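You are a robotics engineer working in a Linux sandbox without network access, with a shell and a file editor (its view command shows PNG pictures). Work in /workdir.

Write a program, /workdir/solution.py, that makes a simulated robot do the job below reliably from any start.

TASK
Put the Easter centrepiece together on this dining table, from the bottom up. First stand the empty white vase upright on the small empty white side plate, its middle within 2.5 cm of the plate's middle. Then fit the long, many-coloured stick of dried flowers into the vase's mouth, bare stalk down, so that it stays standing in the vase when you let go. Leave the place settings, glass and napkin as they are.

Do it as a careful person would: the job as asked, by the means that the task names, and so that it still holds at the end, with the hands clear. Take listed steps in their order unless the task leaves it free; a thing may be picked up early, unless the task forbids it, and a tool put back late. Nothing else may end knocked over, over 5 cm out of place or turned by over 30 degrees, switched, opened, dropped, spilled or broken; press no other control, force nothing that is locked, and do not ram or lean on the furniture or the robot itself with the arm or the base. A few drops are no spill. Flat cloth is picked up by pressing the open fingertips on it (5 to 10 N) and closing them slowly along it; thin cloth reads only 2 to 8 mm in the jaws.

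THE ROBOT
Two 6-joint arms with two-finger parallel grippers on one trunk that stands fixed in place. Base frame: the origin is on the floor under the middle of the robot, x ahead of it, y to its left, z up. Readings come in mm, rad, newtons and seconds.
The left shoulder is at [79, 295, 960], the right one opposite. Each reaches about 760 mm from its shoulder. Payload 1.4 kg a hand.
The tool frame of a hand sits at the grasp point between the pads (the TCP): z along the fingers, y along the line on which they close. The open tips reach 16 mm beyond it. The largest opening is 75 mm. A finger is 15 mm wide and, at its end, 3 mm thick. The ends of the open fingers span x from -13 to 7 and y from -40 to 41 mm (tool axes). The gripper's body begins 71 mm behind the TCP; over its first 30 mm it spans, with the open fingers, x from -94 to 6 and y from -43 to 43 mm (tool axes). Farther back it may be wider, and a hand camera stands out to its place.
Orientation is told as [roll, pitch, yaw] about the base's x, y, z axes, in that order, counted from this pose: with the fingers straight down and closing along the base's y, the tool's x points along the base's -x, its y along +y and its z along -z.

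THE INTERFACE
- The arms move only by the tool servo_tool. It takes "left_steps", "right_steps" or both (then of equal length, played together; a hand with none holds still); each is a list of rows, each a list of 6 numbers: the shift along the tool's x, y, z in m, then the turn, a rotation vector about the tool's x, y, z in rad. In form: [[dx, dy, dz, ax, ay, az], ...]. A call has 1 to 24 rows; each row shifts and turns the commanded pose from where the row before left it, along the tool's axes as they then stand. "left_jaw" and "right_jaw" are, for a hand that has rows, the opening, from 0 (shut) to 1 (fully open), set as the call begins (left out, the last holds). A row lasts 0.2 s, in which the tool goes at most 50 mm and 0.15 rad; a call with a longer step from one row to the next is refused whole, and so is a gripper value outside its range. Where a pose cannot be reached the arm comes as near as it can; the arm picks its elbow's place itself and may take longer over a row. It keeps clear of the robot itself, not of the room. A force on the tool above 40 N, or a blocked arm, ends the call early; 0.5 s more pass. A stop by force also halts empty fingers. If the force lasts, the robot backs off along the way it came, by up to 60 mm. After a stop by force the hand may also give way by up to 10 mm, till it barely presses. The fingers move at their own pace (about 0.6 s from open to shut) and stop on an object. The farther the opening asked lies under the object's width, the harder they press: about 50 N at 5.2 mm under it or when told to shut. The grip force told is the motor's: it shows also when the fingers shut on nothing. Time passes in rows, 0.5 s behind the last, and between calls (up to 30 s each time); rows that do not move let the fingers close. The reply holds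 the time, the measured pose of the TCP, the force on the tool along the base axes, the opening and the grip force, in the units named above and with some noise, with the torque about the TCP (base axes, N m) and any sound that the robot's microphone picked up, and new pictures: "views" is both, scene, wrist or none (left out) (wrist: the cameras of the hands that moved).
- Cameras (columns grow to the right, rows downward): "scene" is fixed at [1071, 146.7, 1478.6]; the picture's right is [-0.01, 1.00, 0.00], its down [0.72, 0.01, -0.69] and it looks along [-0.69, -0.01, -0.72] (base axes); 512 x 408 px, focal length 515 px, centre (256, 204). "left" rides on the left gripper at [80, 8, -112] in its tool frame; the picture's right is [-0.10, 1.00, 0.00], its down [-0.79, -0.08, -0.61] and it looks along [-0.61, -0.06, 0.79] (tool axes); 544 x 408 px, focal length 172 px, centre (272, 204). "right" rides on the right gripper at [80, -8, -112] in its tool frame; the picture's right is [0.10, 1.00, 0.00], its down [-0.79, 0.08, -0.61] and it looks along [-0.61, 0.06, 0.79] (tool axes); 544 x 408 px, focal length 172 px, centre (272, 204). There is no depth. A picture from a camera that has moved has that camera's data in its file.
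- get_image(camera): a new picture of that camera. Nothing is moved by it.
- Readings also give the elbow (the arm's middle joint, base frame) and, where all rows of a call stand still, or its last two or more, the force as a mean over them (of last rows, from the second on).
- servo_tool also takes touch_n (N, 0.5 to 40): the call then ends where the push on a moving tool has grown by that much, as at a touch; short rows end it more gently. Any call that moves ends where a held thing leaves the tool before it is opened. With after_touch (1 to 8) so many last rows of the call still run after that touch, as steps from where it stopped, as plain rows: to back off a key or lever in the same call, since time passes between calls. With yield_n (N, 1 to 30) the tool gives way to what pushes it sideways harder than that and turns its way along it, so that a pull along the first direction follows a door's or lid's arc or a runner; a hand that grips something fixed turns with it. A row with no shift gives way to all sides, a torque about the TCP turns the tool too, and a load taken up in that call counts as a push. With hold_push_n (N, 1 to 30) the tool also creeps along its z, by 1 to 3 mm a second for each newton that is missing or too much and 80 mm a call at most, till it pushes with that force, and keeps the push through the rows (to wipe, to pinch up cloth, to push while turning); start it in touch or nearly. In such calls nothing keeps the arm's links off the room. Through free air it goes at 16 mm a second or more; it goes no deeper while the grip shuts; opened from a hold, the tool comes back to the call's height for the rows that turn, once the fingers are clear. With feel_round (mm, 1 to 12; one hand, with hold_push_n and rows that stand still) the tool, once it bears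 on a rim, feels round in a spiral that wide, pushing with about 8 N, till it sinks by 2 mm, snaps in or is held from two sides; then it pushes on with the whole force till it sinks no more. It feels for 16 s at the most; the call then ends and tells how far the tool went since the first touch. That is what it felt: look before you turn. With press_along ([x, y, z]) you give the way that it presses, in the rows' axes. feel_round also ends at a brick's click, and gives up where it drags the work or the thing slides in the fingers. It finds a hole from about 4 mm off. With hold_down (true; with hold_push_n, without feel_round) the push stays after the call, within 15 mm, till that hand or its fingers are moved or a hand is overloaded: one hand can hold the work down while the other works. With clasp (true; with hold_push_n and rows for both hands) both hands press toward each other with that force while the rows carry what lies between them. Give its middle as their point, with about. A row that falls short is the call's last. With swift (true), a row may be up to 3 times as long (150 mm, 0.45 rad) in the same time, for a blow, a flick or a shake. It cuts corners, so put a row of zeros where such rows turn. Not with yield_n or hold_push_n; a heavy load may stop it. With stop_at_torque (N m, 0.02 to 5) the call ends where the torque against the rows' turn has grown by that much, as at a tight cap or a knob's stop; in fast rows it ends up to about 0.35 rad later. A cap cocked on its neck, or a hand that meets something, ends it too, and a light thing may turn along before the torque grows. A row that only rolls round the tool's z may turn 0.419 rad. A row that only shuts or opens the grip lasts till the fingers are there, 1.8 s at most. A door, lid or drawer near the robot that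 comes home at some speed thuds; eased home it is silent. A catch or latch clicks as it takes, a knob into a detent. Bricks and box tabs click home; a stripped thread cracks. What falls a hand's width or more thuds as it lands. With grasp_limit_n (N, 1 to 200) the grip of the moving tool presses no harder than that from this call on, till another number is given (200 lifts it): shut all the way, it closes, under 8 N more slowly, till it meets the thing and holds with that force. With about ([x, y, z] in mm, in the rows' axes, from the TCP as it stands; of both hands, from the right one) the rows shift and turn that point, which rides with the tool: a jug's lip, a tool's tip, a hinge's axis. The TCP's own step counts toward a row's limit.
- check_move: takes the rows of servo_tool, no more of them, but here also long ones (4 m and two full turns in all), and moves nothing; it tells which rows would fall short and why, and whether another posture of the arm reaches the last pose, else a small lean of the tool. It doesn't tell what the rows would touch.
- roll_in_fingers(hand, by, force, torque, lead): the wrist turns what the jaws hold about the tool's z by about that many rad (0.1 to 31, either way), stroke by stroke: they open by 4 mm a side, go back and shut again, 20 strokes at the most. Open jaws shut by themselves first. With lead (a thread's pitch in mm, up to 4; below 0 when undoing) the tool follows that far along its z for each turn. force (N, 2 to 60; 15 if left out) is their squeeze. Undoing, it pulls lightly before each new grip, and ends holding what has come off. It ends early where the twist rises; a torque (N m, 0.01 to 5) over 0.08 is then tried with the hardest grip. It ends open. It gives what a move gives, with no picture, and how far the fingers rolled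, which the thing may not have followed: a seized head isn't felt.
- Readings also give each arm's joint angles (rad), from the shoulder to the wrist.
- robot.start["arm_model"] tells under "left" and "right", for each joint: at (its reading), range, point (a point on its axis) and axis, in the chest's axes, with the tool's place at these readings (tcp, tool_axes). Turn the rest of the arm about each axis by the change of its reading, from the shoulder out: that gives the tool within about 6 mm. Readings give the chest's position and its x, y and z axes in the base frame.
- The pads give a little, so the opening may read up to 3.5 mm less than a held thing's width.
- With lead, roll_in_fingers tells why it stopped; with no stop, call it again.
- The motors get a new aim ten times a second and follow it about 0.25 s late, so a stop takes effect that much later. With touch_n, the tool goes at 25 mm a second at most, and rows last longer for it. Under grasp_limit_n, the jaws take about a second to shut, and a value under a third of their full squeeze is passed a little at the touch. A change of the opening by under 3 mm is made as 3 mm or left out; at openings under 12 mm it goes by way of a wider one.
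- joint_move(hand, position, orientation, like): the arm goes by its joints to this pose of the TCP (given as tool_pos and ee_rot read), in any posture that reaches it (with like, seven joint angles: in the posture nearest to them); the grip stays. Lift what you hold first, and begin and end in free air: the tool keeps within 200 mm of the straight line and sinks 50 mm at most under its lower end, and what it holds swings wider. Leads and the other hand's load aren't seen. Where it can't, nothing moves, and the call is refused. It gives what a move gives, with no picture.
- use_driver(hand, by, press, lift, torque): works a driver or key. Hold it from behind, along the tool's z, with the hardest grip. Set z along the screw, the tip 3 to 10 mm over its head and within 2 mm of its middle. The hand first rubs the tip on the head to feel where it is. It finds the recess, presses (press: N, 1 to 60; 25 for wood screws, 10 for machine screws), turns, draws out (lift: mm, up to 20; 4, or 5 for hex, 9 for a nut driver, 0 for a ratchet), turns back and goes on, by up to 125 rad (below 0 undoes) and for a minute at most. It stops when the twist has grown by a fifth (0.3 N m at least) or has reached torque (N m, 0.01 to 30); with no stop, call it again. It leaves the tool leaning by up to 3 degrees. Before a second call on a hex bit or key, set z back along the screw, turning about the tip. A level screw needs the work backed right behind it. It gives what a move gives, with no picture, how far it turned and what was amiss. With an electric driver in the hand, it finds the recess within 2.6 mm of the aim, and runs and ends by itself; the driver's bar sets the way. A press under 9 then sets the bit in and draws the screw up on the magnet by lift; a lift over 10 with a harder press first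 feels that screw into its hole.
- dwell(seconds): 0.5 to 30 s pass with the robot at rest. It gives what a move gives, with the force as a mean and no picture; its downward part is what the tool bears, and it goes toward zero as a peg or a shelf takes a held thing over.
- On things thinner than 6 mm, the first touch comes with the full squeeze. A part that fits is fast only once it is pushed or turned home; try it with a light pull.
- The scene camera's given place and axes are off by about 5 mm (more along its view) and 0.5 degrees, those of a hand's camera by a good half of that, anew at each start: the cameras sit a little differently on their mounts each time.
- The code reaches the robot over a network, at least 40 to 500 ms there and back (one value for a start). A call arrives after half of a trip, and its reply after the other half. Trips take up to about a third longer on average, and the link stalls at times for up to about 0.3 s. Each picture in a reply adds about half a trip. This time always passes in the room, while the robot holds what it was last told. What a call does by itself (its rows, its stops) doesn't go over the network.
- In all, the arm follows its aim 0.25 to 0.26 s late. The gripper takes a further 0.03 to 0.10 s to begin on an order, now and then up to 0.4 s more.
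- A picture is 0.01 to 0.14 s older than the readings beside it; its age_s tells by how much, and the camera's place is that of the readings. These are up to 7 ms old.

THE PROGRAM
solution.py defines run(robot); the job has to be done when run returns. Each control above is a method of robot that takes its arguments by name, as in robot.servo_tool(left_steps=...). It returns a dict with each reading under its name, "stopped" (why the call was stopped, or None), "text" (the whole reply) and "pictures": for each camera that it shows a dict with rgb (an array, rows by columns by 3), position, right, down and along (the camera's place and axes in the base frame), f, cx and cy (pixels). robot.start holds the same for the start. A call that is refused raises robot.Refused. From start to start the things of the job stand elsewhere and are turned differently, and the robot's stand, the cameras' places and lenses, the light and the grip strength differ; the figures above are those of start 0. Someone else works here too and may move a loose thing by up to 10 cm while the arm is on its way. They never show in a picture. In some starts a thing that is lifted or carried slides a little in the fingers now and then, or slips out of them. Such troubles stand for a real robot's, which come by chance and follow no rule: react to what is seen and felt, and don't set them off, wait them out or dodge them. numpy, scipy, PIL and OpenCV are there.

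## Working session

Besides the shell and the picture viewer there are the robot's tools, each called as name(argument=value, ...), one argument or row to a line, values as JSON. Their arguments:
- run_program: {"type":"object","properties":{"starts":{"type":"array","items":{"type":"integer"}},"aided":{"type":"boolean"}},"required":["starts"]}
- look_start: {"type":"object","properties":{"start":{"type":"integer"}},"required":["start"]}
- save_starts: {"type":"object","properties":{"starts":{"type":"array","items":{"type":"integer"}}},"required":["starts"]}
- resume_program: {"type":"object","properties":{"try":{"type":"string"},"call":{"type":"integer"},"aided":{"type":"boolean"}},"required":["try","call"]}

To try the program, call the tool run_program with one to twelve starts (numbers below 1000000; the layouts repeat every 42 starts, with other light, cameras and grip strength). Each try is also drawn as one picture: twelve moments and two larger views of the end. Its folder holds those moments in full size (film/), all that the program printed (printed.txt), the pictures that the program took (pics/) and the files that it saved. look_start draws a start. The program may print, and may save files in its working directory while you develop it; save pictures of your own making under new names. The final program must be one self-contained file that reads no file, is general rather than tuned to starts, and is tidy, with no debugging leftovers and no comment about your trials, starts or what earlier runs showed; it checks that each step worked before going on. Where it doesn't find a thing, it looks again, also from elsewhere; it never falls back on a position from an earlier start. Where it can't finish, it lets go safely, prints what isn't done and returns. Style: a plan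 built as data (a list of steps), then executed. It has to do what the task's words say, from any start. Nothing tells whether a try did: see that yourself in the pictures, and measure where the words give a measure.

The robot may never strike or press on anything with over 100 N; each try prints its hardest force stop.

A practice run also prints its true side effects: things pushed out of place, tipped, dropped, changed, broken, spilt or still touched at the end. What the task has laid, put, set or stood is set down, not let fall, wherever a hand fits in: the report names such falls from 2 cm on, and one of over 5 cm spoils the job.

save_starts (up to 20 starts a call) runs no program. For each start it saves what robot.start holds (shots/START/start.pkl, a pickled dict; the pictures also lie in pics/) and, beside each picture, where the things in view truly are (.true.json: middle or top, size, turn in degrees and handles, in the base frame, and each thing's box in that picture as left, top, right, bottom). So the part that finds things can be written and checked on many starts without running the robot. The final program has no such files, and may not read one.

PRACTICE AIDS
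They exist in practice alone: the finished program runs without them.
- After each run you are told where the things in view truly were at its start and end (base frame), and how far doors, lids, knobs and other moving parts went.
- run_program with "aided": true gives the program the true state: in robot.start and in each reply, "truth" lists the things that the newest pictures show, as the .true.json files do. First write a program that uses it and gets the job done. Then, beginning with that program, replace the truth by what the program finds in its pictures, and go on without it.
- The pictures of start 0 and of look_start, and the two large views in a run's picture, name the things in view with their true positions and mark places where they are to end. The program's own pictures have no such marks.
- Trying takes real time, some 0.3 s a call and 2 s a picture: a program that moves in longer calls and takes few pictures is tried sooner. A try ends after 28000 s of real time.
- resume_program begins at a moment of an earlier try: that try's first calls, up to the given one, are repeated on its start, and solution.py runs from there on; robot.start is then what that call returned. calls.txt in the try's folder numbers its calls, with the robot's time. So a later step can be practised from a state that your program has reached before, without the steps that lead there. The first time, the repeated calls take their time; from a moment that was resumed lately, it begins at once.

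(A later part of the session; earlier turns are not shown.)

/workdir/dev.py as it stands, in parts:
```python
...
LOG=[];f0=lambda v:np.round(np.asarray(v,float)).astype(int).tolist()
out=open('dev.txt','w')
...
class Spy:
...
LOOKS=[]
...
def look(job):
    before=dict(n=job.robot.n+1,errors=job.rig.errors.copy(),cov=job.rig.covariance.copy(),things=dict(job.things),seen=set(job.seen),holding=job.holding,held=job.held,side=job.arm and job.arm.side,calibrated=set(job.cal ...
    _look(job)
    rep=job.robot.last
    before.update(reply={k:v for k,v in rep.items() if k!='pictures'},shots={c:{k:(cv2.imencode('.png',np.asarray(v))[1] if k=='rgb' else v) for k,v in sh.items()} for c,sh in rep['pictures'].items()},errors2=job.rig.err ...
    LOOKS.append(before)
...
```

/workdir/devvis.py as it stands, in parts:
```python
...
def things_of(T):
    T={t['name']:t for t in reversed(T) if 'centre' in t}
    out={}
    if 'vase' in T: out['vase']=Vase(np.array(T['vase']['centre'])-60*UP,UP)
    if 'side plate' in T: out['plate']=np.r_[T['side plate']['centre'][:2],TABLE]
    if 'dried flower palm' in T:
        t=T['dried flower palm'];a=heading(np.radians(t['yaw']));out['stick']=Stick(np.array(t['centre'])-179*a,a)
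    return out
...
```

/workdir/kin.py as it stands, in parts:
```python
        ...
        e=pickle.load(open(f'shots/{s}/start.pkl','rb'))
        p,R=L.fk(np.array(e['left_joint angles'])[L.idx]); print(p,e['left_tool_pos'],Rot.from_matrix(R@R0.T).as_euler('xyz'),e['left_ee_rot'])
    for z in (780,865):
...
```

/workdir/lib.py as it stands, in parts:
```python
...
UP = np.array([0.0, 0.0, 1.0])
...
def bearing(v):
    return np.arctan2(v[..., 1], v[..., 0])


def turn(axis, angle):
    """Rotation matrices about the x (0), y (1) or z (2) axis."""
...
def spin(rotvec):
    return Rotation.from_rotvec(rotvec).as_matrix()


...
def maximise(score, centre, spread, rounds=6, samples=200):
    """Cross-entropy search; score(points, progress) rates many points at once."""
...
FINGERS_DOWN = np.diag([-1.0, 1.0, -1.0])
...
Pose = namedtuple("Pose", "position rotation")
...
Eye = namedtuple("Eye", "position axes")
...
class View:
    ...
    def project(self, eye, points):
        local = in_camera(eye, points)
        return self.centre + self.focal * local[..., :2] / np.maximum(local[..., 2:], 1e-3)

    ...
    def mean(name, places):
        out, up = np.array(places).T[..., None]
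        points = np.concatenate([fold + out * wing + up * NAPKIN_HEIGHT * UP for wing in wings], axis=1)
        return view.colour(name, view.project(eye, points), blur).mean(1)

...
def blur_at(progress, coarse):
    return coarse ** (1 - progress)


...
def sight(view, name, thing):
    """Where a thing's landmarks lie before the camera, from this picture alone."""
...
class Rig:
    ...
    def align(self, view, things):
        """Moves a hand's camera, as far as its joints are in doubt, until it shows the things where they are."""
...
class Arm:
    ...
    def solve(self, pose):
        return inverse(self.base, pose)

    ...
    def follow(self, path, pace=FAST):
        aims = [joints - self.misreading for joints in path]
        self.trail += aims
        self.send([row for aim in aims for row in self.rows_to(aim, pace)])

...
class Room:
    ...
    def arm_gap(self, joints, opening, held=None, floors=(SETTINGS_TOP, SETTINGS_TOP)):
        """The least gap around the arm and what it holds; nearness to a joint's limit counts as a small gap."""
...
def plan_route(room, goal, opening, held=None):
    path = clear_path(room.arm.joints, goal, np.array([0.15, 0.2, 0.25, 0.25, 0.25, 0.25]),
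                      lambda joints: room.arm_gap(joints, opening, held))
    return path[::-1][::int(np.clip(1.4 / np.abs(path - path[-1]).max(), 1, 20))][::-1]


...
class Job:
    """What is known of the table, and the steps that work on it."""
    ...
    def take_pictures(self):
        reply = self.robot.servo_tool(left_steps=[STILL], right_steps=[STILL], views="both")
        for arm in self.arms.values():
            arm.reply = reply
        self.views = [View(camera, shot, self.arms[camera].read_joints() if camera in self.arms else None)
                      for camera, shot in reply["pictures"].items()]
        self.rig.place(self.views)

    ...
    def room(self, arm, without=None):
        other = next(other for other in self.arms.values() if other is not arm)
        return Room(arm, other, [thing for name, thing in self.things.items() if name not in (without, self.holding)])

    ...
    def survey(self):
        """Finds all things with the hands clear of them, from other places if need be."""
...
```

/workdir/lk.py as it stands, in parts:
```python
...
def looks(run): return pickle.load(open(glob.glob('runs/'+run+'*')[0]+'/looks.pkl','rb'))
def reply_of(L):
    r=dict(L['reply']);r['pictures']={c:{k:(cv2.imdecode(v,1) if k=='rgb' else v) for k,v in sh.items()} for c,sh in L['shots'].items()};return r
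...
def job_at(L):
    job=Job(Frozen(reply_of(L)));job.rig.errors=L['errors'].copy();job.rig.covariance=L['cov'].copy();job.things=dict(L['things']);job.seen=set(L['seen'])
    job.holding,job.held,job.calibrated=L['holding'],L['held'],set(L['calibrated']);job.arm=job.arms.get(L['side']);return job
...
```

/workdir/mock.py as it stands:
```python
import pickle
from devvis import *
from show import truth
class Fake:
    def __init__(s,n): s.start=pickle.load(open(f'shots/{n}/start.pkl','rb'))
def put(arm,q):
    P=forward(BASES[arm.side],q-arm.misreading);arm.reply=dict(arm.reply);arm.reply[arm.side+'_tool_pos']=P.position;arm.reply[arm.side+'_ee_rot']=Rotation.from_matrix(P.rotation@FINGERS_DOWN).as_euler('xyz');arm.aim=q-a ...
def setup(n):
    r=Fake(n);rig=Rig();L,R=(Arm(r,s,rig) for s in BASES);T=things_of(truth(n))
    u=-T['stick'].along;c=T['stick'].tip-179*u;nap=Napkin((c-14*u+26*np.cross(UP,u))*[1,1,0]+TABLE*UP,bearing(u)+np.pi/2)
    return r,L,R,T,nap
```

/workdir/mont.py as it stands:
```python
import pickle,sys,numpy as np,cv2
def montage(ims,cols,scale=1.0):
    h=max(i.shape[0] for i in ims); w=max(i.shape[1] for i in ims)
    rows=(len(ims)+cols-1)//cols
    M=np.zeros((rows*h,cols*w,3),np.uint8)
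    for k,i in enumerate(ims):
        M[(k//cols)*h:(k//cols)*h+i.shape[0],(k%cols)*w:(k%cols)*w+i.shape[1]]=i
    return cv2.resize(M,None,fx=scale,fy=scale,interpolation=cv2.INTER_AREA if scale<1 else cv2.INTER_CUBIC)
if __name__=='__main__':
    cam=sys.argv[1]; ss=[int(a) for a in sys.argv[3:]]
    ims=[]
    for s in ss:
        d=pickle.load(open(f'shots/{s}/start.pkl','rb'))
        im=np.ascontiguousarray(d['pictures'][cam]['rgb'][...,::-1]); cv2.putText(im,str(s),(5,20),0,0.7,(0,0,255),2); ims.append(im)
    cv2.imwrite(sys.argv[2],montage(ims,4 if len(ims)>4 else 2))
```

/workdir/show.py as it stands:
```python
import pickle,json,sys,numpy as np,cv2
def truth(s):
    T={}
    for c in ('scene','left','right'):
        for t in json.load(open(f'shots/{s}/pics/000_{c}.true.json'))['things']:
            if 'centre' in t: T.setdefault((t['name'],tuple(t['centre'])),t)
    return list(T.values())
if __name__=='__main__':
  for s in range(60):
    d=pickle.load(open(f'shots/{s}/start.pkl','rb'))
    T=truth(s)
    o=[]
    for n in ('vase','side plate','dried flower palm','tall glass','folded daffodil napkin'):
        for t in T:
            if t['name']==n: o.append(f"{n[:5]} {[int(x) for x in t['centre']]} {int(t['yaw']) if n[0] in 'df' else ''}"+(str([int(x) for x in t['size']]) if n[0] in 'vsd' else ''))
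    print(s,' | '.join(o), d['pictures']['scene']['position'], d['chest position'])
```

```bash
cd /workdir && cat dev.py lk.py build.sh && ls runs | tail -30 && ls
```

```text
"""dev wrapper: logs against truth when aided"""
import sys,pickle,time;sys.path.insert(0,'/workdir')
import lib
from lib import *
from devvis import things_of
LOG=[];f0=lambda v:np.round(np.asarray(v,float)).astype(int).tolist()
out=open('dev.txt','w')
def say(*a):
    print(*a,file=out);out.flush()
class Spy:
    def __init__(s,r): s.r=r;s.start=r.start;s.Refused=r.Refused;s.n=0;s.last=r.start
    def servo_tool(s,**k):
        rep=s.r.servo_tool(**k);s.n+=1;s.last=rep
        LOG.append((s.n,{a:b for a,b in k.items()},{a:b for a,b in rep.items() if a not in('pictures',)}))
        return rep
def hook(name,after):
    f=getattr(Job,name)
    def g(job,*a,**k):
        t0=time.process_time();r=f(job,*a,**k);after(job,name,time.process_time()-t0);return r
    g.__name__=name;setattr(Job,name,g)
    for goal in PLAN:
        goal.steps[:]=[g if s is f else s for s in goal.steps]
def tr(job): return job.robot.last.get('truth') or []
def one(job,n):
    l=[t for t in tr(job) if t['name']==n and 'centre' in t];return l[0] if l else None
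def centre(n,t): return t.foot+60*t.axis if n=='vase' else t.tip+179*t.along if n=='stick' else t+8*UP
NAMES={'vase':'vase','plate':'side plate','stick':'dried flower palm'}
def head(job): return f"#{job.robot.n} t={job.robot.last['clock']:.0f}"
def looked(job,name,dt):
    o=[]
    for n in sorted(job.seen):
        t=one(job,NAMES[n]);c=centre(n,job.things[n]);o.append(f"{n} {f0(c)}"+(f" err {f0(c-t['centre'])}" if t else ''))
    say(head(job),f'look {dt:.1f}s',job.ratings,' | '.join(o))
    say('      ',[(a,b,round(float(np.linalg.norm(c)),1)) for a,b,c in getattr(job.rig,'last',[])],'L',np.round(np.degrees(job.rig.errors_of('left')[:6]),1).tolist(),f0(job.rig.errors_of('left')[6:9]))
def heldf(job,name,dt):
    n=job.holding;th=carried(job.arm.pose,job.held);t=one(job,NAMES[n]);c=centre(n,th)
    say('       held',job.ratings['held'],f0(job.held[0]),np.round(job.held[1],2).tolist(),'axis',np.round(th[1],2).tolist(),f0(c),(f"err {f0(c-t['centre'])} {t.get('tilt')} {t.get('foot_top_z')}" if t else ''))
def stepped(job,name,dt):
    a=job.arm
    say(head(job),name,f'{dt:.1f}s',*((a.side,'tcp',f0(a.pose.position),'miss',f0(a.miss()),'q',np.round(a.joints,2).tolist(),'w',a.read('width'),'g',a.read('finger_force'),'F',a.read('contact_force')) if a else ()))
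    if name=='approach': say('       hold',f0(job.held[0]),np.round(job.held[1],2).tolist())
def surveyed(job,name,dt):
    t=one(job,'folded daffodil napkin');b,r,o=getattr(locate_napkin,'last',(np.zeros(3),0,[]));say(head(job),'survey',f0(b[:2]),f0(np.degrees(b[2])),round(r,2),np.round(o,2),t and t['centre'],[f0(a.pose.position) for a in job.arms.values()])
import copy
LOOKS=[]
_look=Job.look
def look(job):
    before=dict(n=job.robot.n+1,errors=job.rig.errors.copy(),cov=job.rig.covariance.copy(),things=dict(job.things),seen=set(job.seen),holding=job.holding,held=job.held,side=job.arm and job.arm.side,calibrated=set(job.calibrated))
    _look(job)
    rep=job.robot.last
    before.update(reply={k:v for k,v in rep.items() if k!='pictures'},shots={c:{k:(cv2.imencode('.png',np.asarray(v))[1] if k=='rgb' else v) for k,v in sh.items()} for c,sh in rep['pictures'].items()},errors2=job.rig.errors.copy(),things2=dict(job.things))
    LOOKS.append(before)
Job.look=look
hook('look',looked);hook('check_hold',heldf);hook('survey',surveyed)
for n in ('approach','close_on','release','back_out','lift_vase','carry_vase','set_vase_down','draw_stick_free','lift_stick','raise_stick_over_vase','stand_stick_in_vase'): hook(n,stepped)
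_init=Setback.__init__
def init(s,*a): _init(s,*a);say('   SETBACK',*a)
Setback.__init__=init
def run(robot):
    try: lib.run(Spy(robot))
    finally: pickle.dump(LOG,open('log.pkl','wb'));pickle.dump(LOOKS,open('looks.pkl','wb'))
import sys,glob,pickle,re
from mock import *
from mont import montage
np.set_printoptions(precision=2,suppress=True,linewidth=190)
def looks(run): return pickle.load(open(glob.glob('runs/'+run+'*')[0]+'/looks.pkl','rb'))
def reply_of(L):
    r=dict(L['reply']);r['pictures']={c:{k:(cv2.imdecode(v,1) if k=='rgb' else v) for k,v in sh.items()} for c,sh in L['shots'].items()};return r
class Frozen:
    Refused=KeyError
    def __init__(s,r): s.start=s.last=r
    def servo_tool(s,**k): return s.start
def job_at(L):
    job=Job(Frozen(reply_of(L)));job.rig.errors=L['errors'].copy();job.rig.covariance=L['cov'].copy();job.things=dict(L['things']);job.seen=set(L['seen'])
    job.holding,job.held,job.calibrated=L['holding'],L['held'],set(L['calibrated']);job.arm=job.arms.get(L['side']);return job
def tru(L,name):
    l=[t for t in L['reply'].get('truth',[]) if t['name']==name and 'centre' in t];return l[0] if l else None
def pictures(job,extra={},k=1):
    ims=[]
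    for v in job.views:
        im=bgr(job.robot.start['pictures'][v.camera],k)
        draw(im,v,**{n:t for n,t in job.things.items() if n!=job.holding},k=k)
        if job.holding: draw(im,v,**{job.holding:carried(job.arm.pose,job.held)},col=(255,0,0),k=k)
        if extra: draw(im,v,**extra,col=(0,255,0),k=k)
        ims.append(im)
    return ims
if __name__=='__main__':
    ims=[]
    for a in sys.argv[1:]:
        run,n=a.split(':');L=[l for l in looks(run) if l['n']==int(n)][0];job=job_at(L);job.look();print(a,job.ratings,tru(L,'vase'))
        ims+=pictures(job)
    cv2.imwrite('v/c.png',montage(ims,3,1.0))
#!/bin/sh
cd /workdir; cat src/[a-z]_*.py > lib.py
004_start0
005_start0
006_start0
007_start0
008_start0
009_start2
009_start48
009_start7
010_start48
010_start6
011_start0
012_start0
012_start2
012_start30
012_start6
__pycache__
build.sh
core.py
dev.py
devlib.py
devvis.py
kin.py
lib.py
lk.py
mock.py
mont.py
pics
pv.py
replay.py
runs
shots
show.py
solution.py
src
start0
t1.py
t10.py
t11.py
t12.py
t13.py
t14.py
t15.py
t16.py
t17.py
t2.py
t3.py
t4.py
t5.py
t6.py
t7.py
t8.py
t9.py
track.py
v
```

View /workdir/start0/pics/000_scene.png

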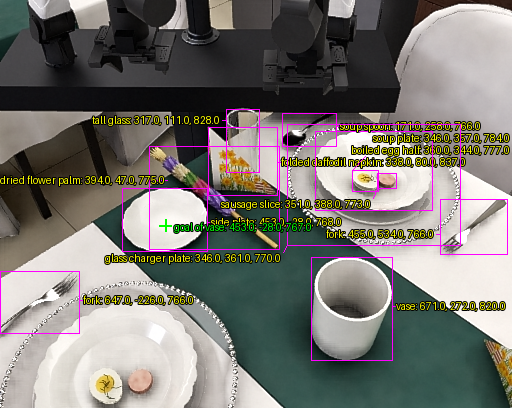

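```bash
cd /workdir && cat mock.py devvis.py | head -120; python3 - <<'E'
import json,glob
for s in range(42):
    t=json.load(open(f'shots/{s}/pics/000_scene.true.json')) if glob.glob(f'shots/{s}/pics/000_scene.true.json') else None
    if t is None: print(glob.glob(f'shots/{s}/*'));break
    if s==0: print(t if isinstance(t,dict) else t[:3])
    L=t if isinstance(t,list) else t.get('things')
    d={x['name']:x for x in L if 'centre' in x}
    print(s,*[(n[:6],d[n]['centre'],d[n].get('turn')) for n in ('vase','side plate','dried flower palm') if n in d])
E
```

```text
import pickle
from devvis import *
from show import truth
class Fake:
    def __init__(s,n): s.start=pickle.load(open(f'shots/{n}/start.pkl','rb'))
def put(arm,q):
    P=forward(BASES[arm.side],q-arm.misreading);arm.reply=dict(arm.reply);arm.reply[arm.side+'_tool_pos']=P.position;arm.reply[arm.side+'_ee_rot']=Rotation.from_matrix(P.rotation@FINGERS_DOWN).as_euler('xyz');arm.aim=q-arm.misreading
def setup(n):
    r=Fake(n);rig=Rig();L,R=(Arm(r,s,rig) for s in BASES);T=things_of(truth(n))
    u=-T['stick'].along;c=T['stick'].tip-179*u;nap=Napkin((c-14*u+26*np.cross(UP,u))*[1,1,0]+TABLE*UP,bearing(u)+np.pi/2)
    return r,L,R,T,nap
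from lib import *
import cv2
def things_of(T):
    T={t['name']:t for t in reversed(T) if 'centre' in t}
    out={}
    if 'vase' in T: out['vase']=Vase(np.array(T['vase']['centre'])-60*UP,UP)
    if 'side plate' in T: out['plate']=np.r_[T['side plate']['centre'][:2],TABLE]
    if 'dried flower palm' in T:
        t=T['dried flower palm'];a=heading(np.radians(t['yaw']));out['stick']=Stick(np.array(t['centre'])-179*a,a)
    return out
def draw(im,view,vase=None,plate=None,stick=None,napkin=None,col=(0,0,255),k=1):
    def line(P):
        px=(view.project(view.eye,np.asarray(P)[None])[0]+.5)*k-.5
        cv2.polylines(im,[np.clip(px*16,-1e5,1e5).astype(np.int32)],False,col,1,cv2.LINE_AA,4)
    a=np.linspace(0,2*np.pi,60)
    if vase is not None:
        f=unit(np.cross(vase.axis,[1,0,0]));s=np.cross(vase.axis,f)
        for z,r in ((0,VASE_RADIUS),(VASE_HEIGHT,VASE_RADIUS)): line(circle((vase.foot+z*vase.axis)[None],f[None],s[None],r,a)[0])
    if plate is not None: line(circle((plate+PLATE_HEIGHT*UP)[None],np.eye(3)[:1],np.eye(3)[1:2],PLATE_RADIUS,a)[0])
    if stick is not None:
        side=unit(np.cross(stick.along,view.eye.position[0]-stick.tip))
        for n,s,e,r in STICK_BANDS: line([stick.tip+t*stick.along+g*r*side for t,g in ((s,1),(e,1),(e,-1),(s,-1),(s,1))])
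    if napkin is not None:
        i=heading(napkin.heading);c=np.cross(UP,i)
        for g in (-1,1): line([napkin.fold,napkin.fold+NAPKIN_HEIGHT*UP,napkin.fold+NAPKIN_WING[0]*i+g*NAPKIN_WING[1]*c,napkin.fold])
    return im
def bgr(shot,k=1):
    im=np.ascontiguousarray(np.asarray(shot['rgb'])[...,::-1])
    return cv2.resize(im,None,fx=k,fy=k,interpolation=cv2.INTER_CUBIC) if k!=1 else im
{'time_s': 0.0, 'things': [{'name': 'vase', 'centre': [671.0, 272.0, 820.0], 'size': [104.0, 104.0, 120.0], 'yaw': 140.0, 'tilt': 0, 'foot_top_z': [760.0, 880.0], 'box': [311, 257, 392, 360]}, {'name': 'side plate', 'centre': [453.0, -28.0, 768.0], 'size': [152.0, 152.0, 17.0], 'yaw': 135.0, 'tilt': 0, 'foot_top_z': [760.0, 777.0], 'box': [122, 188, 207, 251]}, {'name': 'dried flower palm', 'centre': [394.0, 47.0, 775.0], 'size': [358.0, 32.0, 31.0], 'yaw': -135.0, 'tilt': 0, 'foot_top_z': [760.0, 791.0], 'box': [149, 146, 279, 249]}, {'name': 'tall glass', 'centre': [317.0, 111.0, 828.0], 'size': [61.0, 61.0, 135.0], 'yaw': 135.0, 'tilt': 0, 'foot_top_z': [760.0, 895.0], 'box': [226, 109, 259, 172]}, {'name': 'folded daffodil napkin', 'centre': [338.0, 80.0, 837.0], 'size': [196.0, 76.0, 155.0], 'yaw': -133.0, 'tilt': 0, 'foot_top_z': [760.0, 915.0], 'box': [208, 127, 277, 195]}, {'name': 'boiled egg half', 'centre': [360.0, 344.0, 777.0], 'size': [54.0, 41.0, 18.0], 'yaw': 39.0, 'tilt': 0, 'foot_top_z': [768.0, 786.0], 'box': [352, 170, 378, 191]}, {'name': 'soup plate', 'centre': [346.0, 357.0, 784.0], 'size': [216.0, 205.0, 40.0], 'yaw': 126.0, 'tilt': 0, 'foot_top_z': [764.0, 804.0], 'box': [315, 131, 432, 210]}, {'name': 'soup spoon', 'centre': [171.0, 258.0, 766.0], 'size': [195.0, 43.0, 13.0], 'yaw': -42.0, 'tilt': 0, 'foot_top_z': [760.0, 773.0], 'box': [282, 113, 336, 146]},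 {'name': 'glass charger plate', 'centre': [346.0, 361.0, 770.0], 'size': [334.0, 318.0, 21.0], 'yaw': -154.0, 'tilt': 0, 'foot_top_z': [760.0, 781.0], 'box': [287, 124, 460, 245]}, {'name': 'sausage slice', 'centre': [351.0, 388.0, 773.0], 'size': [35.0, 35.0, 10.0], 'yaw': 135.0, 'tilt': 0, 'foot_top_z': [768.0, 778.0], 'box': [377, 173, 396, 188]}, {'name': 'fork', 'centre': [455.0, 534.0, 766.0], 'size': [195.0, 25.0, 12.0], 'yaw': -48.0, 'tilt': 0, 'foot_top_z': [760.0, 772.0], 'box': [440, 199, 507, 254]}, {'name': 'fork', 'centre': [647.0, -226.0, 766.0], 'size': [195.0, 25.0, 12.0], 'yaw': 137.0, 'tilt': 0, 'foot_top_z': [760.0, 772.0], 'box': [0, 271, 79, 333]}]}
0 ('vase', [671.0, 272.0, 820.0], None) ('side p', [453.0, -28.0, 768.0], None) ('dried ', [394.0, 47.0, 775.0], None)
1 ('vase', [643.0, 187.0, 820.0], None) ('side p', [488.0, -64.0, 768.0], None) ('dried ', [429.0, 12.0, 775.0], None)
2 ('vase', [691.0, 288.0, 820.0], None) ('side p', [488.0, 7.0, 768.0], None) ('dried ', [429.0, 82.0, 775.0], None)
3 ('vase', [731.0, 263.0, 820.0], None) ('side p', [523.0, -28.0, 768.0], None) ('dried ', [464.0, 47.0, 775.0], None)
4 ('vase', [705.0, 214.0, 820.0], None) ('side p', [488.0, -64.0, 768.0], None) ('dried ', [429.0, 12.0, 775.0], None)
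5 ('vase', [655.0, 260.0, 820.0], None) ('side p', [488.0, 7.0, 768.0], None) ('dried ', [429.0, 82.0, 775.0], None)
6 ('vase', [726.0, 18.0, 820.0], None) ('side p', [350.0, -40.0, 768.0], None) ('dried ', [362.0, 55.0, 775.0], None)
7 ('vase', [654.0, 189.0, 820.0], None) ('side p', [488.0, -64.0, 768.0], None) ('dried ', [429.0, 12.0, 775.0], None)
8 ('vase', [644.0, 186.0, 820.0], None) ('side p', [488.0, -64.0, 768.0], None) ('dried ', [429.0, 12.0, 775.0], None)
9 ('vase', [724.0, 187.0, 820.0], None) ('side p', [559.0, -64.0, 768.0], None) ('dried ', [500.0, 12.0, 775.0], None)
10 ('vase', [699.0, 237.0, 820.0], None) ('side p', [523.0, -28.0, 768.0], None) ('dried ', [464.0, 47.0, 775.0], None)
11 ('vase', [731.0, 199.0, 820.0], None) ('side p', [559.0, -64.0, 768.0], None) ('dried ', [500.0, 12.0, 775.0], None)
12 ('vase', [687.0, 223.0, 820.0], None) ('side p', [488.0, -64.0, 768.0], None) ('dried ', [429.0, 12.0, 775.0], None)
13 ('vase', [668.0, 177.0, 820.0], None) ('side p', [488.0, -64.0, 768.0], None) ('dried ', [429.0, 12.0, 775.0], None)
14 ('vase', [680.0, 192.0, 820.0], None) ('side p', [488.0, -64.0, 768.0], None) ('dried ', [429.0, 12.0, 775.0], None)
15 ('vase', [647.0, 196.0, 820.0], None) ('side p', [488.0, -64.0, 768.0], None) ('dried ', [429.0, 12.0, 775.0], None)
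16 ('vase', [695.0, 237.0, 820.0], None) ('side p', [488.0, -64.0, 768.0], None) ('dried ', [429.0, 12.0, 775.0], None)
17 ('vase', [633.0, 170.0, 820.0], None) ('side p', [488.0, -64.0, 768.0], None) ('dried ', [429.0, 12.0, 775.0], None)
18 ('vase', [626.0, 211.0, 820.0], None) ('side p', [453.0, -28.0, 768.0], None) ('dried ', [394.0, 47.0, 775.0], None)
19 ('vase', [641.0, 248.0, 820.0], None) ('side p', [488.0, 7.0, 768.0], None) ('dried ', [429.0, 82.0, 775.0], None)
20 ('vase', [668.0, 204.0, 820.0], None) ('side p', [488.0, -64.0, 768.0], None) ('dried ', [429.0, 12.0, 775.0], None)
21 ('vase', [646.0, 177.0, 820.0], None) ('side p', [488.0, -64.0, 768.0], None) ('dried ', [429.0, 12.0, 775.0], None)
22 ('vase', [598.0, 199.0, 820.0], None) ('side p', [453.0, -28.0, 768.0], None) ('dried ', [394.0, 47.0, 775.0], None)
23 ('vase', [584.0, 202.0, 820.0], None) ('side p', [453.0, -28.0, 768.0], None) ('dried ', [394.0, 47.0, 775.0], None)
24 ('vase', [646.0, 250.0, 820.0], None) ('side p', [453.0, -28.0, 768.0], None) ('dried ', [394.0, 47.0, 775.0], None)
25 ('vase', [635.0, 163.0, 820.0], None) ('side p', [488.0, -64.0, 768.0], None) ('dried ', [429.0, 12.0, 775.0], None)
26 ('vase', [709.0, 291.0, 820.0], None) ('side p', [488.0, 7.0, 768.0], None) ('dried ', [429.0, 82.0, 775.0], None)
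27 ('vase', [631.0, 179.0, 820.0], None) ('side p', [488.0, -64.0, 768.0], None) ('dried ', [429.0, 12.0, 775.0], None)
28 ('vase', [612.0, 217.0, 820.0], None) ('side p', [453.0, -28.0, 768.0], None) ('dried ', [394.0, 47.0, 775.0], None)
29 ('vase', [622.0, 233.0, 820.0], None) ('side p', [453.0, -28.0, 768.0], None) ('dried ', [394.0, 47.0, 775.0], None)
30 ('vase', [781.0, 228.0, 820.0], None) ('side p', [559.0, -64.0, 768.0], None) ('dried ', [500.0, 12.0, 775.0], None)
31 ('vase', [703.0, 216.0, 820.0], None) ('side p', [488.0, -64.0, 768.0], None) ('dried ', [429.0, 12.0, 775.0], None)
32 ('vase', [684.0, 273.0, 820.0], None) ('side p', [488.0, 7.0, 768.0], None) ('dried ', [429.0, 82.0, 775.0], None)
33 ('vase', [654.0, 186.0, 820.0], None) ('side p', [488.0, -64.0, 768.0], None) ('dried ', [429.0, 12.0, 775.0], None)
34 ('vase', [609.0, 216.0, 820.0], None) ('side p', [453.0, -28.0, 768.0], None) ('dried ', [394.0, 47.0, 775.0], None)
35 ('vase', [635.0, 243.0, 820.0], None) ('side p', [453.0, -28.0, 768.0], None) ('dried ', [394.0, 47.0, 775.0], None)
36 ('vase', [723.0, 175.0, 820.0], None) ('side p', [559.0, -64.0, 768.0], None) ('dried ', [500.0, 12.0, 775.0], None)
37 ('vase', [675.0, 267.0, 820.0], None) ('side p', [453.0, -28.0, 768.0], None) ('dried ', [394.0, 47.0, 775.0], None)
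38 ('vase', [646.0, 164.0, 820.0], None) ('side p', [488.0, -64.0, 768.0], None) ('dried ', [429.0, 12.0, 775.0], None)
39 ('vase', [680.0, 203.0, 820.0], None) ('side p', [523.0, -28.0, 768.0], None) ('dried ', [464.0, 47.0, 775.0], None)
40 ('vase', [716.0, 166.0, 820.0], None) ('side p', [559.0, -64.0, 768.0], None) ('dried ', [500.0, 12.0, 775.0], None)
41 ('vase', [716.0, 181.0, 820.0], None) ('side p', [559.0, -64.0, 768.0], None) ('dried ', [500.0, 12.0, 775.0], None)
```

```bash
cd /workdir && grep -v "^       \[" runs/012_start2/dev.txt | cut -c1-250
```

```text
#1 t=1 look 1.7s {'plate': 0.93, 'vase': 0.79, 'stick': 0.76} plate [493, 5, 768] err [5, -2, 0] | stick [433, 82, 776] err [4, 0, 0] | vase [696, 291, 820] err [5, 3, 0]
#4 t=15 look 2.2s {'plate': 0.67, 'vase': 0.44, 'stick': 0.44} plate [496, 7, 768] err [8, 0, 0] | stick [435, 82, 776] err [6, 0, 0] | vase [700, 290, 820] err [9, 2, 0]
#4 t=15 survey [405, 98] 140 0.47 [0.28] [374.0, 115.0, 837.0] [[460, 400, 1037], [386, -238, 934]]
#6 t=24 look 1.9s {'plate': 0.64, 'vase': 0.55, 'stick': 0.51} plate [495, 6, 768] err [7, -1, 0] | stick [432, 82, 776] err [3, 0, 0] | vase [699, 234, 820] err [6, -1, 0]
   SETBACK the vase is no longer where it was
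#7 t=28 back_out 0.0s left tcp [673, 244, 955] miss [1, -1, 0] q [-0.09, 0.94, 0.72, 0.7, -0.05, -0.05] w 45.0 g 0.0 F [-9.0, 1.6, -1.2]
#8 t=29 look 2.3s {'plate': 0.65, 'vase': 0.6, 'stick': 0.51} plate [494, 6, 768] err [6, -1, 0] | stick [432, 82, 776] err [3, 0, 0] | vase [698, 233, 820] err [5, -2, 0]
#10 t=38 look 2.1s {'plate': 0.7, 'vase': 0.64, 'stick': 0.66} plate [493, 5, 768] err [5, -2, 0] | stick [432, 81, 776] err [3, -1, 0] | vase [699, 235, 820] err [6, 0, 0]
#10 t=38 survey [405, 98] 140 0.47 [0.28] [374.0, 115.0, 837.0] [[519, 403, 1039], [384, -240, 935]]
#12 t=46 look 2.0s {'plate': 0.65, 'vase': 0.59, 'stick': 0.51} plate [493, 5, 768] err [5, -2, 0] | stick [431, 81, 776] err [2, -1, 0] | vase [698, 233, 820] err [5, -2, 0]
#14 t=51 look 2.0s {'plate': 0.64, 'vase': 0.46, 'stick': 0.51} plate [492, 4, 768] err [4, -3, 0] | stick [430, 81, 776] err [1, -1, 0] | vase [697, 232, 820] err [4, -3, 0]
#18 t=59 approach 4.2s left tcp [692, 183, 866] miss [1, 0, 3] q [-0.19, 1.1, 0.76, 0.49, -0.04, -0.04] w 45.0 g 0.1 F [10.9, -1.0, 0.5]
       hold [78, 50, 68] [-0.71, 0.0, -0.71]
#19 t=62 close_on 0.0s left tcp [694, 190, 867] miss [2, 7, 4] q [-0.18, 1.1, 0.76, 0.49, -0.02, -0.05] w 5.0 g 58.1 F [4.2, 0.2, 1.7]
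#21 t=66 lift_vase 0.0s left tcp [687, 183, 899] miss [-5, 0, -5] q [-0.19, 1.11, 0.6, 0.67, -0.03, -0.04] w 4.6 g 58.2 F [-9.9, 2.6, -5.2]
#25 t=75 look 1.4s {'plate': 0.45, 'stick': 0.36} plate [492, 5, 768] err [4, -2, 0] | stick [430, 82, 776] err [1, 0, 0]
       held 0.24 [82, 43, 69] [-0.71, 0.03, -0.7] axis [0.02, 0.02, 1.0] [486, 1, 857] err [15, 19, -1] 4 [794.0, 923.0]
#25 t=75 carry_vase 1.8s left tcp [473, -42, 904] miss [-2, 0, -1] q [-0.74, 0.59, 1.51, 0.27, 0.18, 0.19] w 4.5 g 57.9 F [4.4, -3.3, -4.2]
#31 t=87 release 0.0s left tcp [482, -42, 876] miss [4, -2, 9] q [-0.74, 0.64, 1.58, 0.12, 0.22, 0.16] w 44.5 g 0.1 F [-0.2, -0.4, 3.3]
#33 t=90 set_vase_down 0.0s left tcp [450, -25, 960] miss [-3, 2, -4] q [-0.76, 0.44, 1.51, 0.43, 0.21, 0.18] w 44.5 g 0.0 F [0.6, 0.3, -4.1]
#34 t=91 look 2.2s {'plate': 0.43, 'vase': 0.28, 'stick': 0.38} plate [491, 5, 768] err [3, -2, 0] | stick [430, 83, 776] err [1, 1, 0] | vase [490, -5, 824] err [5, 4, -6]
#36 t=100 look 2.1s {'plate': 0.49, 'vase': 0.28, 'stick': 0.35} plate [492, 4, 768] err [4, -3, 0] | stick [432, 81, 776] err [3, -1, 0] | vase [494, -6, 824] err [9, 3, -6]
#36 t=100 survey [405, 98] 140 0.47 [0.28] [374.0, 115.0, 837.0] [[304, 323, 918], [384, -240, 932]]
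#36 t=100 draw_stick_free 0.1s
#39 t=114 look 2.1s {'plate': 0.42, 'vase': 0.28, 'stick': 0.38} plate [496, 7, 768] err [8, 0, 0] | stick [436, 87, 776] err [7, 5, 0] | vase [496, -4, 824] err [11, 5, -6]
#41 t=118 look 2.1s {'plate': 0.47, 'vase': 0.34, 'stick': 0.41} plate [496, 8, 768] err [8, 1, 0] | stick [437, 87, 776] err [8, 5, 0] | vase [497, -4, 824] err [12, 5, -6]
#43 t=124 approach 4.4s left tcp [358, 8, 778] miss [0, -2, -1] q [-0.94, 0.85, 1.51, 0.8, 0.17, -1.42] w 52.0 g 0.4 F [-0.8, -1.1, 1.7]
       hold [285, 0, 53] [-0.98, 0.0, -0.17]
#44 t=128 close_on 0.0s left tcp [357, 10, 777] miss [-2, 0, -1] q [-0.94, 0.85, 1.51, 0.81, 0.17, -1.43] w 27.9 g 2.8 F [-2.4, 1.9, 2.4]
#47 t=134 look 0.9s {'plate': 0.49, 'vase': 0.34} plate [495, 10, 768] err [7, 3, 0] | vase [496, -2, 824] err [11, 7, -6]
       held 0.07 [287, -4, 57] [-0.98, 0.0, -0.18] axis [-0.72, -0.7, 0.0] [437, 92, 932] err [27, 19, 62] 37 [750.0, 990.0]
#47 t=134 lift_stick 5.6s left tcp [357, 11, 938] miss [-1, 2, 0] q [-0.93, 0.66, 1.18, 1.34, 0.17, -1.44] w 25.1 g 6.8 F [0.1, -2.1, -1.2]
#50 t=145 look 0.9s {'plate': 0.46, 'vase': 0.34} plate [496, 8, 768] err [8, 1, 0] | vase [494, -3, 824] err [9, 6, -6]
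       held 0.12 [279, -15, 76] [-0.97, 0.03, -0.24] axis [-0.05, -0.14, 0.99] [486, -45, 1098] err [-9, 45, -2] 115 [930.0, 1270.0]
#50 t=145 raise_stick_over_vase 1.3s left tcp [481, -51, 1209] miss [0, -1, -3] q [-0.6, 0.45, 0.83, 0.64, -0.39, -0.29] w 25.1 g 6.6 F [-4.0, 1.5, -3.9]
#54 t=159 release 0.0s left tcp [470, -91, 1036] miss [1, -2, 2] q [-0.76, 0.47, 1.37, 0.27, -0.11, -0.49] w 74.5 g 0.1 F [0.2, 0.4, 1.8]
#55 t=162 stand_stick_in_vase 0.0s left tcp [419, -30, 1082] miss [-1, 0, 0] q [-0.74, 0.16, 1.59, 0.37, -0.12, -0.5] w 74.5 g 0.0 F [2.0, -2.7, 0.1]
#56 t=164 look 1.6s {'plate': 0.45, 'vase': 0.36, 'stick': 0.06} plate [496, 8, 768] err [8, 1, 0] | vase [494, -2, 824] err [9, 7, -6]
#59 t=174 look 1.5s {'plate': 0.48, 'vase': 0.36, 'stick': 0.09} plate [497, 10, 768] err [9, 3, 0] | vase [495, -5, 824] err [10, 4, -6]
   SETBACK not in sight: stick
#59 t=174 back_out 0.0s
#62 t=187 look 2.1s {'plate': 0.48, 'vase': 0.37, 'stick': 0.05} plate [497, 10, 768] err [9, 3, 0] | vase [493, -1, 824] err [8, 8, -6]
   SETBACK not in sight: stick
#62 t=187 back_out 0.0s
#65 t=201 look 2.1s {'plate': 0.38, 'vase': 0.35, 'stick': 0.04} plate [496, 10, 768] err [8, 3, 0] | vase [493, 2, 824] err [8, 11, -6]
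   SETBACK not in sight: stick
#65 t=201 back_out 0.0s
#68 t=212 look 2.0s {'plate': 0.33, 'vase': 0.36, 'stick': 0.04} plate [496, 11, 768] err [8, 4, 0] | vase [494, 2, 824] err [9, 11, -6]
   SETBACK not in sight: stick
#68 t=212 back_out 0.0s
#71 t=226 look 2.0s {'plate': 0.49, 'vase': 0.39, 'stick': 0.07} plate [498, 9, 768] err [10, 2, 0] | vase [496, -1, 824] err [11, 8, -6]
   SETBACK not in sight: stick
#71 t=226 back_out 0.0s
#74 t=239 look 1.9s {'plate': 0.41, 'vase': 0.34, 'stick': 0.06} plate [497, 10, 768] err [9, 3, 0] | vase [495, 0, 824] err [10, 9, -6]
   SETBACK not in sight: stick
#74 t=239 back_out 0.0s
#77 t=251 look 2.1s {'plate': 0.37, 'vase': 0.43, 'stick': 0.04} plate [497, 11, 768] err [9, 4, 0] | vase [495, 2, 824] err [10, 11, -6]
   SETBACK not in sight: stick
#77 t=251 back_out 0.0s
#80 t=265 look 2.0s {'plate': 0.47, 'vase': 0.37, 'stick': 0.07} plate [499, 10, 768] err [11, 3, 0] | vase [495, 1, 824] err [10, 10, -6]
   SETBACK not in sight: stick
#80 t=265 back_out 0.0s
#83 t=279 look 2.1s {'plate': 0.43, 'vase': 0.42, 'stick': 0.06} plate [497, 11, 768] err [9, 4, 0] | vase [495, 3, 824] err [10, 12, -6]
   SETBACK not in sight: stick
#83 t=279 back_out 0.0s
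#86 t=293 look 1.9s {'plate': 0.39, 'vase': 0.41, 'stick': 0.04} plate [497, 12, 768] err [9, 5, 0] | vase [496, 2, 824] err [11, 11, -6]
   SETBACK not in sight: stick
#86 t=293 back_out 0.0s
#89 t=306 look 2.1s {'plate': 0.41, 'vase': 0.39, 'stick': 0.07} plate [498, 10, 768] err [10, 3, 0] | vase [496, 0, 824] err [11, 9, -6]
   SETBACK not in sight: stick
#89 t=306 back_out 0.0s
#92 t=318 look 2.0s {'plate': 0.46, 'vase': 0.41, 'stick': 0.05} plate [497, 12, 768] err [9, 5, 0] | vase [496, 2, 824] err [11, 11, -6]
   SETBACK not in sight: stick
#92 t=318 back_out 0.0s
#95 t=332 look 2.0s {'plate': 0.41, 'vase': 0.44, 'stick': 0.05} plate [498, 12, 768] err [10, 5, 0] | vase [494, 2, 824] err [9, 11, -6]
   SETBACK not in sight: stick
#95 t=332 back_out 0.0s
#98 t=343 look 1.7s {'plate': 0.48, 'vase': 0.43, 'stick': 0.05} plate [498, 11, 768] err [10, 4, 0] | vase [495, 1, 824] err [10, 10, -6]
   SETBACK not in sight: stick
```

```bash
cd /workdir && cat > collect.py <<'E'
"""dev: many postures of the left arm, pictures + truth, for the error model"""
import sys,pickle;sys.path.insert(0,'/workdir')
import dev
from dev import *
def run(robot):
    spy=Spy(robot);job=Job(spy)
    try:
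        job.survey()
        arm=job.arms['left'];job.arm=arm
        rng=np.random.default_rng(3)
        vase,plate,stick=(job.things[n] for n in ('vase','plate','stick'))
        n=0
        while n<26:
            t=rng.uniform(-0.1,1.0);c=plate+(vase.foot-plate)*t
            p=c*[1,1,0]+[rng.uniform(-130,0),rng.uniform(-50,80),rng.uniform(965,1150)]
            yaw=bearing(p-arm.base)+rng.uniform(-1.2,1.2)
            R=turn(2,yaw)@turn(1,-rng.uniform(0.0,1.1))@turn(0,rng.uniform(-.3,.3))@FINGERS_DOWN
            q=arm.solve(Pose(p,R));room=job.room(arm)
            if room.arm_gap(q[None],75)[0]<40: continue
            eye=Eye((p+R@arm.mount.position)[None],(arm.mount.axes@R.T)[None])
            u,v=(arm.lens.project(eye,np.array([[plate,vase.foot+60*UP,stick.tip+200*stick.along]]))[0]/[544,408]).T
            if ((u>.08)&(u<.92)&(v>.08)&(v<.5)).sum()<(3 if n%2 else 2): continue
            try: arm.follow(plan_route(room,q,75))
            except Setback: continue
            job.look();n+=1
    finally: pickle.dump(LOG,open('log.pkl','wb'));pickle.dump(LOOKS,open('looks.pkl','wb'))
E
cp collect.py solution.py
```

```text
(no output)
```

run_program(
  starts=[2,0,30],
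  aided=true,
)

```text
start 2: the program ran to its end; ended at 221 s after 56 calls; force stops 0; side effects: none; picture: runs/013_start2/film.png
truly, at the start (base frame, mm): vase middle [691.0, 288.0, 820.0], turned 146.0 degrees; side plate middle [488.0, 7.0, 768.0], turned 135.0 degrees; dried flower palm middle [429.0, 82.0, 775.0], turned -135.0 degrees; tall glass middle [352.0, 146.0, 828.0], turned 135.0 degrees; folded daffodil napkin middle [374.0, 115.0, 837.0], turned -133.0 degrees; soup spoon middle [206.0, 294.0, 766.0], turned -42.0 degrees; boiled egg half middle [395.0, 380.0, 777.0], turned 39.0 degrees; soup plate middle [382.0, 393.0, 784.0], turned 126.0 degrees; glass charger plate middle [382.0, 396.0, 770.0], turned -154.0 degrees; sausage slice middle [386.0, 424.0, 773.0], turned 135.0 degrees; fork middle [490.0, 569.0, 766.0], turned -48.0 degrees
truly, at the end (base frame, mm): vase middle [691.0, 288.0, 820.0], turned 146.0 degrees; side plate middle [488.0, 7.0, 768.0], turned 135.0 degrees; dried flower palm middle [429.0, 82.0, 775.0], turned -135.0 degrees; vase top [691.0, 288.0, 766.0], turned 146.0 degrees; folded daffodil napkin middle [374.0, 115.0, 837.0], turned -133.0 degrees; tall glass middle [352.0, 146.0, 828.0], turned 135.0 degrees; boiled egg half middle [395.0, 380.0, 777.0], turned 39.0 degrees; fork middle [682.0, -191.0, 766.0], turned 137.0 degrees; soup plate middle [382.0, 393.0, 784.0], turned 126.0 degrees; glass charger plate middle [382.0, 396.0, 770.0], turned -154.0 degrees; soup spoon middle [206.0, 294.0, 766.0], turned -42.0 degrees; sausage slice middle [386.0, 424.0, 773.0], turned 135.0 degrees

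start 0: the program ran to its end; ended at 213 s after 56 calls; force stops 0; side effects: none; picture: runs/013_start0/film.png
truly, at the start (base frame, mm): vase middle [671.0, 272.0, 820.0], turned 140.0 degrees; side plate middle [453.0, -28.0, 768.0], turned 135.0 degrees; dried flower palm middle [394.0, 47.0, 775.0], turned -135.0 degrees; tall glass middle [317.0, 111.0, 828.0], turned 135.0 degrees; folded daffodil napkin middle [338.0, 80.0, 837.0], turned -133.0 degrees; boiled egg half middle [360.0, 344.0, 777.0], turned 39.0 degrees; soup plate middle [346.0, 357.0, 784.0], turned 126.0 degrees; soup spoon middle [171.0, 258.0, 766.0], turned -42.0 degrees; glass charger plate middle [346.0, 361.0, 770.0], turned -154.0 degrees; sausage slice middle [351.0, 388.0, 773.0], turned 135.0 degrees; fork middle [455.0, 534.0, 766.0], turned -48.0 degrees; fork middle [647.0, -226.0, 766.0], turned 137.0 degrees
truly, at the end (base frame, mm): vase middle [671.0, 272.0, 820.0], turned 140.0 degrees; side plate middle [453.0, -28.0, 768.0], turned 135.0 degrees; dried flower palm middle [394.0, 47.0, 775.0], turned -135.0 degrees; vase top [671.0, 272.0, 766.0], turned 140.0 degrees; fork middle [647.0, -226.0, 766.0], turned 137.0 degrees; folded daffodil napkin middle [338.0, 80.0, 837.0], turned -133.0 degrees; tall glass middle [317.0, 111.0, 828.0], turned 135.0 degrees; soup plate middle [346.0, 357.0, 784.0], turned 126.0 degrees; glass charger plate middle [346.0, 361.0, 770.0], turned -154.0 degrees; sausage slice middle [351.0, 388.0, 773.0], turned 135.0 degrees; sausage slice middle [759.0, -22.0, 773.0], turned 135.0 degrees; fork middle [455.0, 534.0, 766.0], turned -48.0 degrees; soup plate middle [758.0, -49.0, 784.0], turned -70.0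 degrees; glass charger plate middle [757.0, -50.0, 770.0], turned 118.0 degrees; folded daffodil napkin middle [782.0, 520.0, 837.0], turned -140.0 degrees; tall glass middle [753.0, 540.0, 828.0], turned 135.0 degrees

start 30: the program ran to its end; ended at 213 s after 56 calls; force stops 0; side effects: none; picture: runs/013_start30/film.png
truly, at the start (base frame, mm): vase middle [781.0, 228.0, 820.0], turned -137.0 degrees; side plate middle [559.0, -64.0, 768.0], turned 135.0 degrees; dried flower palm middle [500.0, 12.0, 775.0], turned -135.0 degrees; soup spoon middle [277.0, 223.0, 766.0], turned -42.0 degrees; tall glass middle [423.0, 76.0, 828.0], turned 135.0 degrees; soup plate middle [452.0, 322.0, 784.0], turned 126.0 degrees; boiled egg half middle [466.0, 309.0, 777.0], turned 39.0 degrees; folded daffodil napkin middle [444.0, 45.0, 837.0], turned -133.0 degrees; glass charger plate middle [453.0, 325.0, 770.0], turned -154.0 degrees; sausage slice middle [457.0, 353.0, 773.0], turned 135.0 degrees; fork middle [561.0, 498.0, 766.0], turned -48.0 degrees
truly, at the end (base frame, mm): vase middle [781.0, 228.0, 820.0], turned -137.0 degrees; side plate middle [559.0, -64.0, 768.0], turned 135.0 degrees; dried flower palm middle [500.0, 12.0, 775.0], turned -135.0 degrees; vase top [781.0, 228.0, 766.0], turned -137.0 degrees; folded daffodil napkin middle [444.0, 45.0, 837.0], turned -133.0 degrees; tall glass middle [423.0, 76.0, 828.0], turned 135.0 degrees; fork middle [753.0, -262.0, 766.0], turned 137.0 degrees; soup spoon middle [277.0, 223.0, 766.0], turned -42.0 degrees; boiled egg half middle [466.0, 309.0, 777.0], turned 39.0 degrees; soup plate middle [452.0, 322.0, 784.0], turned 126.0 degrees; glass charger plate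 middle [453.0, 325.0, 770.0], turned -154.0 degrees
```

```bash
cd /workdir && cat > t18.py <<'E'
# sightings of the left camera against the truth
from lk import *
import sys
from show import truth
for run in sys.argv[1:]:
    n=int(run.split('start')[1]);T=things_of(truth(n));out=[]
    for L in looks(run):
        r=reply_of(L);job=job_at(L);job.take_pictures();v=[v for v in job.views if v.camera=='left'][0]
        rig=Rig();rig.errors=L['errors2'].copy();rig.covariance=rig.covariance*0.25;rig.align(v,T)
        # free refinement of the eye on all things
        e0=v.eye;c=np.mean([T['plate'],T['vase'].foot],0)
        def eyes(x):
            R=spin(x[:,:3]);R2=spin(x[:,6:9]);return Eye(c+R@(e0.position[0]-c)+x[:,3:6],e0.axes[0]@R.transpose(0,2,1))
        sp=np.array([.02,.02,.02,4,4,4,0,0,0])+1e-9
        x,val=maximise(lambda x,p:sum(KINDS[k].fit(v,eyes(x),t,blur_at(p,3)) for k,t in T.items()),np.zeros(9),sp,rounds=16,samples=300)
        v.eye=eyes(x[None]);S=[sight(v,k,t) for k,t in T.items()]
        out.append(dict(n=L['n'],joints=v.joints,told=v.told,eye=v.eye,focal=v.focal,raw=L['reply']['left_joint angles'],S=[(s.name,s.marks,s.rating,KINDS[s.name].marks(T[s.name])) for s in S],fits=[float(KINDS[k].fit(v,v.eye,t,1)[0]) for k,t in T.items()]))
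        print(run,L['n'],np.round(v.joints,2),np.round(out[-1]['fits'],2),np.round([s.rating for s in S],2),flush=True)
    pickle.dump(out,open(f'/tmp/sight_{run}.pkl','wb'))
E
(python3 t18.py 013_start2 013_start0 > /tmp/a.txt &  python3 t18.py 013_start30 > /tmp/b.txt; wait); head -28 /tmp/a.txt; grep -A1 look runs/013_start2/dev.txt | grep " L " | sed 's/.* L //' | awk 'NR%3==0'
```

```text
013_start2 1 [-0.2   0.12  1.7   1.33 -0.01  0.2 ] [0.42 0.5  0.37] [0.43 0.51 0.38]
013_start2 4 [ 0.51  0.27  1.53  0.97 -0.98 -0.93] [0.79 0.59 0.36] [0.79 0.61 0.4 ]
013_start2 6 [-0.54  0.19  1.69  0.75 -0.07 -0.42] [0.49 0.78 0.55] [0.5  0.8  0.55]
013_start2 8 [-0.61  0.61  1.1   1.44  0.48  1.09] [0.66 0.86 0.53] [0.67 0.88 0.55]
013_start2 10 [-0.14  0.45  1.5   0.55 -0.43 -0.41] [0.7  0.76 0.11] [0.71 0.82 0.15]
013_start2 12 [-0.24  0.5   1.08  1.26 -0.38 -0.62] [0.68 0.87 0.69] [0.69 0.89 0.7 ]
013_start2 14 [-0.89  0.66  1.12  1.02  0.58  0.87] [0.67 0.88 0.6 ] [0.68 0.88 0.63]
013_start2 16 [-0.51  0.5   1.16  1.21  0.25  0.06] [0.8  0.79 0.66] [0.8  0.82 0.67]
013_start2 18 [-0.12  0.65  1.09  1.15 -0.68 -1.06] [0.33 0.79 0.58] [0.34 0.8  0.6 ]
013_start2 20 [-0.42  0.82  0.71  1.42  0.12  0.19] [0.78 0.89 0.55] [0.79 0.92 0.56]
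013_start2 22 [-0.71  0.44  1.23  1.08  0.31  0.56] [0.73 0.88 0.49] [0.74 0.9  0.49]
013_start2 24 [-0.05  0.63  0.94  1.17 -0.47 -0.89] [0.68 0.83 0.61] [0.69 0.85 0.63]
013_start2 26 [-0.24  0.63  0.96  1.08 -0.35 -0.81] [0.37 0.85 0.54] [0.39 0.87 0.55]
013_start2 28 [-0.56  0.38  1.36  1.16  0.34  0.57] [0.59 0.84 0.48] [0.59 0.84 0.49]
013_start2 30 [-0.34  0.51  1.11  1.45 -0.41 -1.25] [0.25 0.9  0.54] [0.25 0.92 0.55]
013_start2 32 [-0.36  0.38  1.36  1.12 -0.06 -0.09] [0.77 0.79 0.58] [0.77 0.81 0.59]
013_start2 34 [-0.54  0.52  1.11  1.42 -0.39 -1.21] [0.25 0.94 0.41] [0.25 0.94 0.45]
013_start2 36 [-0.6   0.23  1.45  1.02  0.2  -0.15] [0.82 0.83 0.56] [0.82 0.83 0.58]
013_start2 38 [-0.32  0.41  1.43  0.88 -0.54 -0.85] [0.25 0.86 0.31] [0.25 0.86 0.33]
013_start2 40 [-0.43  0.32  1.51  0.88 -0.12  0.12] [0.79 0.75 0.53] [0.79 0.79 0.54]
013_start2 42 [-0.57  0.44  1.28  1.27 -0.36 -0.71] [0.25 0.81 0.45] [0.25 0.83 0.46]
013_start2 44 [-0.6   0.67  0.84  1.29  0.17  0.9 ] [0.53 0.91 0.61] [0.54 0.91 0.64]
013_start2 46 [-0.16  0.54  0.96  1.08 -0.11 -0.39] [0.82 0.83 0.33] [0.83 0.86 0.36]
013_start2 48 [-0.54  0.28  1.58  0.85 -0.13  0.25] [0.79 0.75 0.55] [0.8  0.77 0.57]
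013_start2 50 [-0.48  0.26  1.28  1.18 -0.25 -0.44] [0.42 0.85 0.52] [0.42 0.86 0.53]
013_start2 52 [-0.13  0.5   0.91  1.43 -0.47 -0.41] [0.81 0.81 0.64] [0.81 0.83 0.66]
013_start2 54 [-0.42  0.8   0.57  1.38  0.03  0.34] [0.86 0.64 0.23] [0.86 0.65 0.24]
013_start2 56 [-0.29  0.47  1.06  1.28 -0.09 -0.39] [0.82 0.8  0.65] [0.82 0.81 0.67]
[-0.3, -0.0, -1.5, -3.5, 1.5, 2.4] [-10, 6, 0]
[-0.5, 0.4, -1.7, -3.6, 1.4, 2.3] [-10, 6, 1]
[-0.5, 0.4, -1.8, -3.7, 1.1, 2.1] [-11, 7, 2]
[-0.6, 0.2, -0.7, -4.7, 1.2, 2.6] [-10, 8, 4]
[-0.5, 0.2, -0.4, -4.6, 0.8, 2.2] [-10, 8, 5]
[-0.5, 0.1, -0.5, -4.6, 0.8, 2.0] [-10, 8, 5]
[-0.5, -0.0, -0.4, -4.5, 0.8, 2.0] [-10, 8, 6]
[-0.4, -0.0, -0.1, -4.7, 0.9, 1.9] [-10, 8, 7]
[-0.3, 0.1, 0.1, -5.2, 1.3, 1.9] [-11, 8, 8]
```

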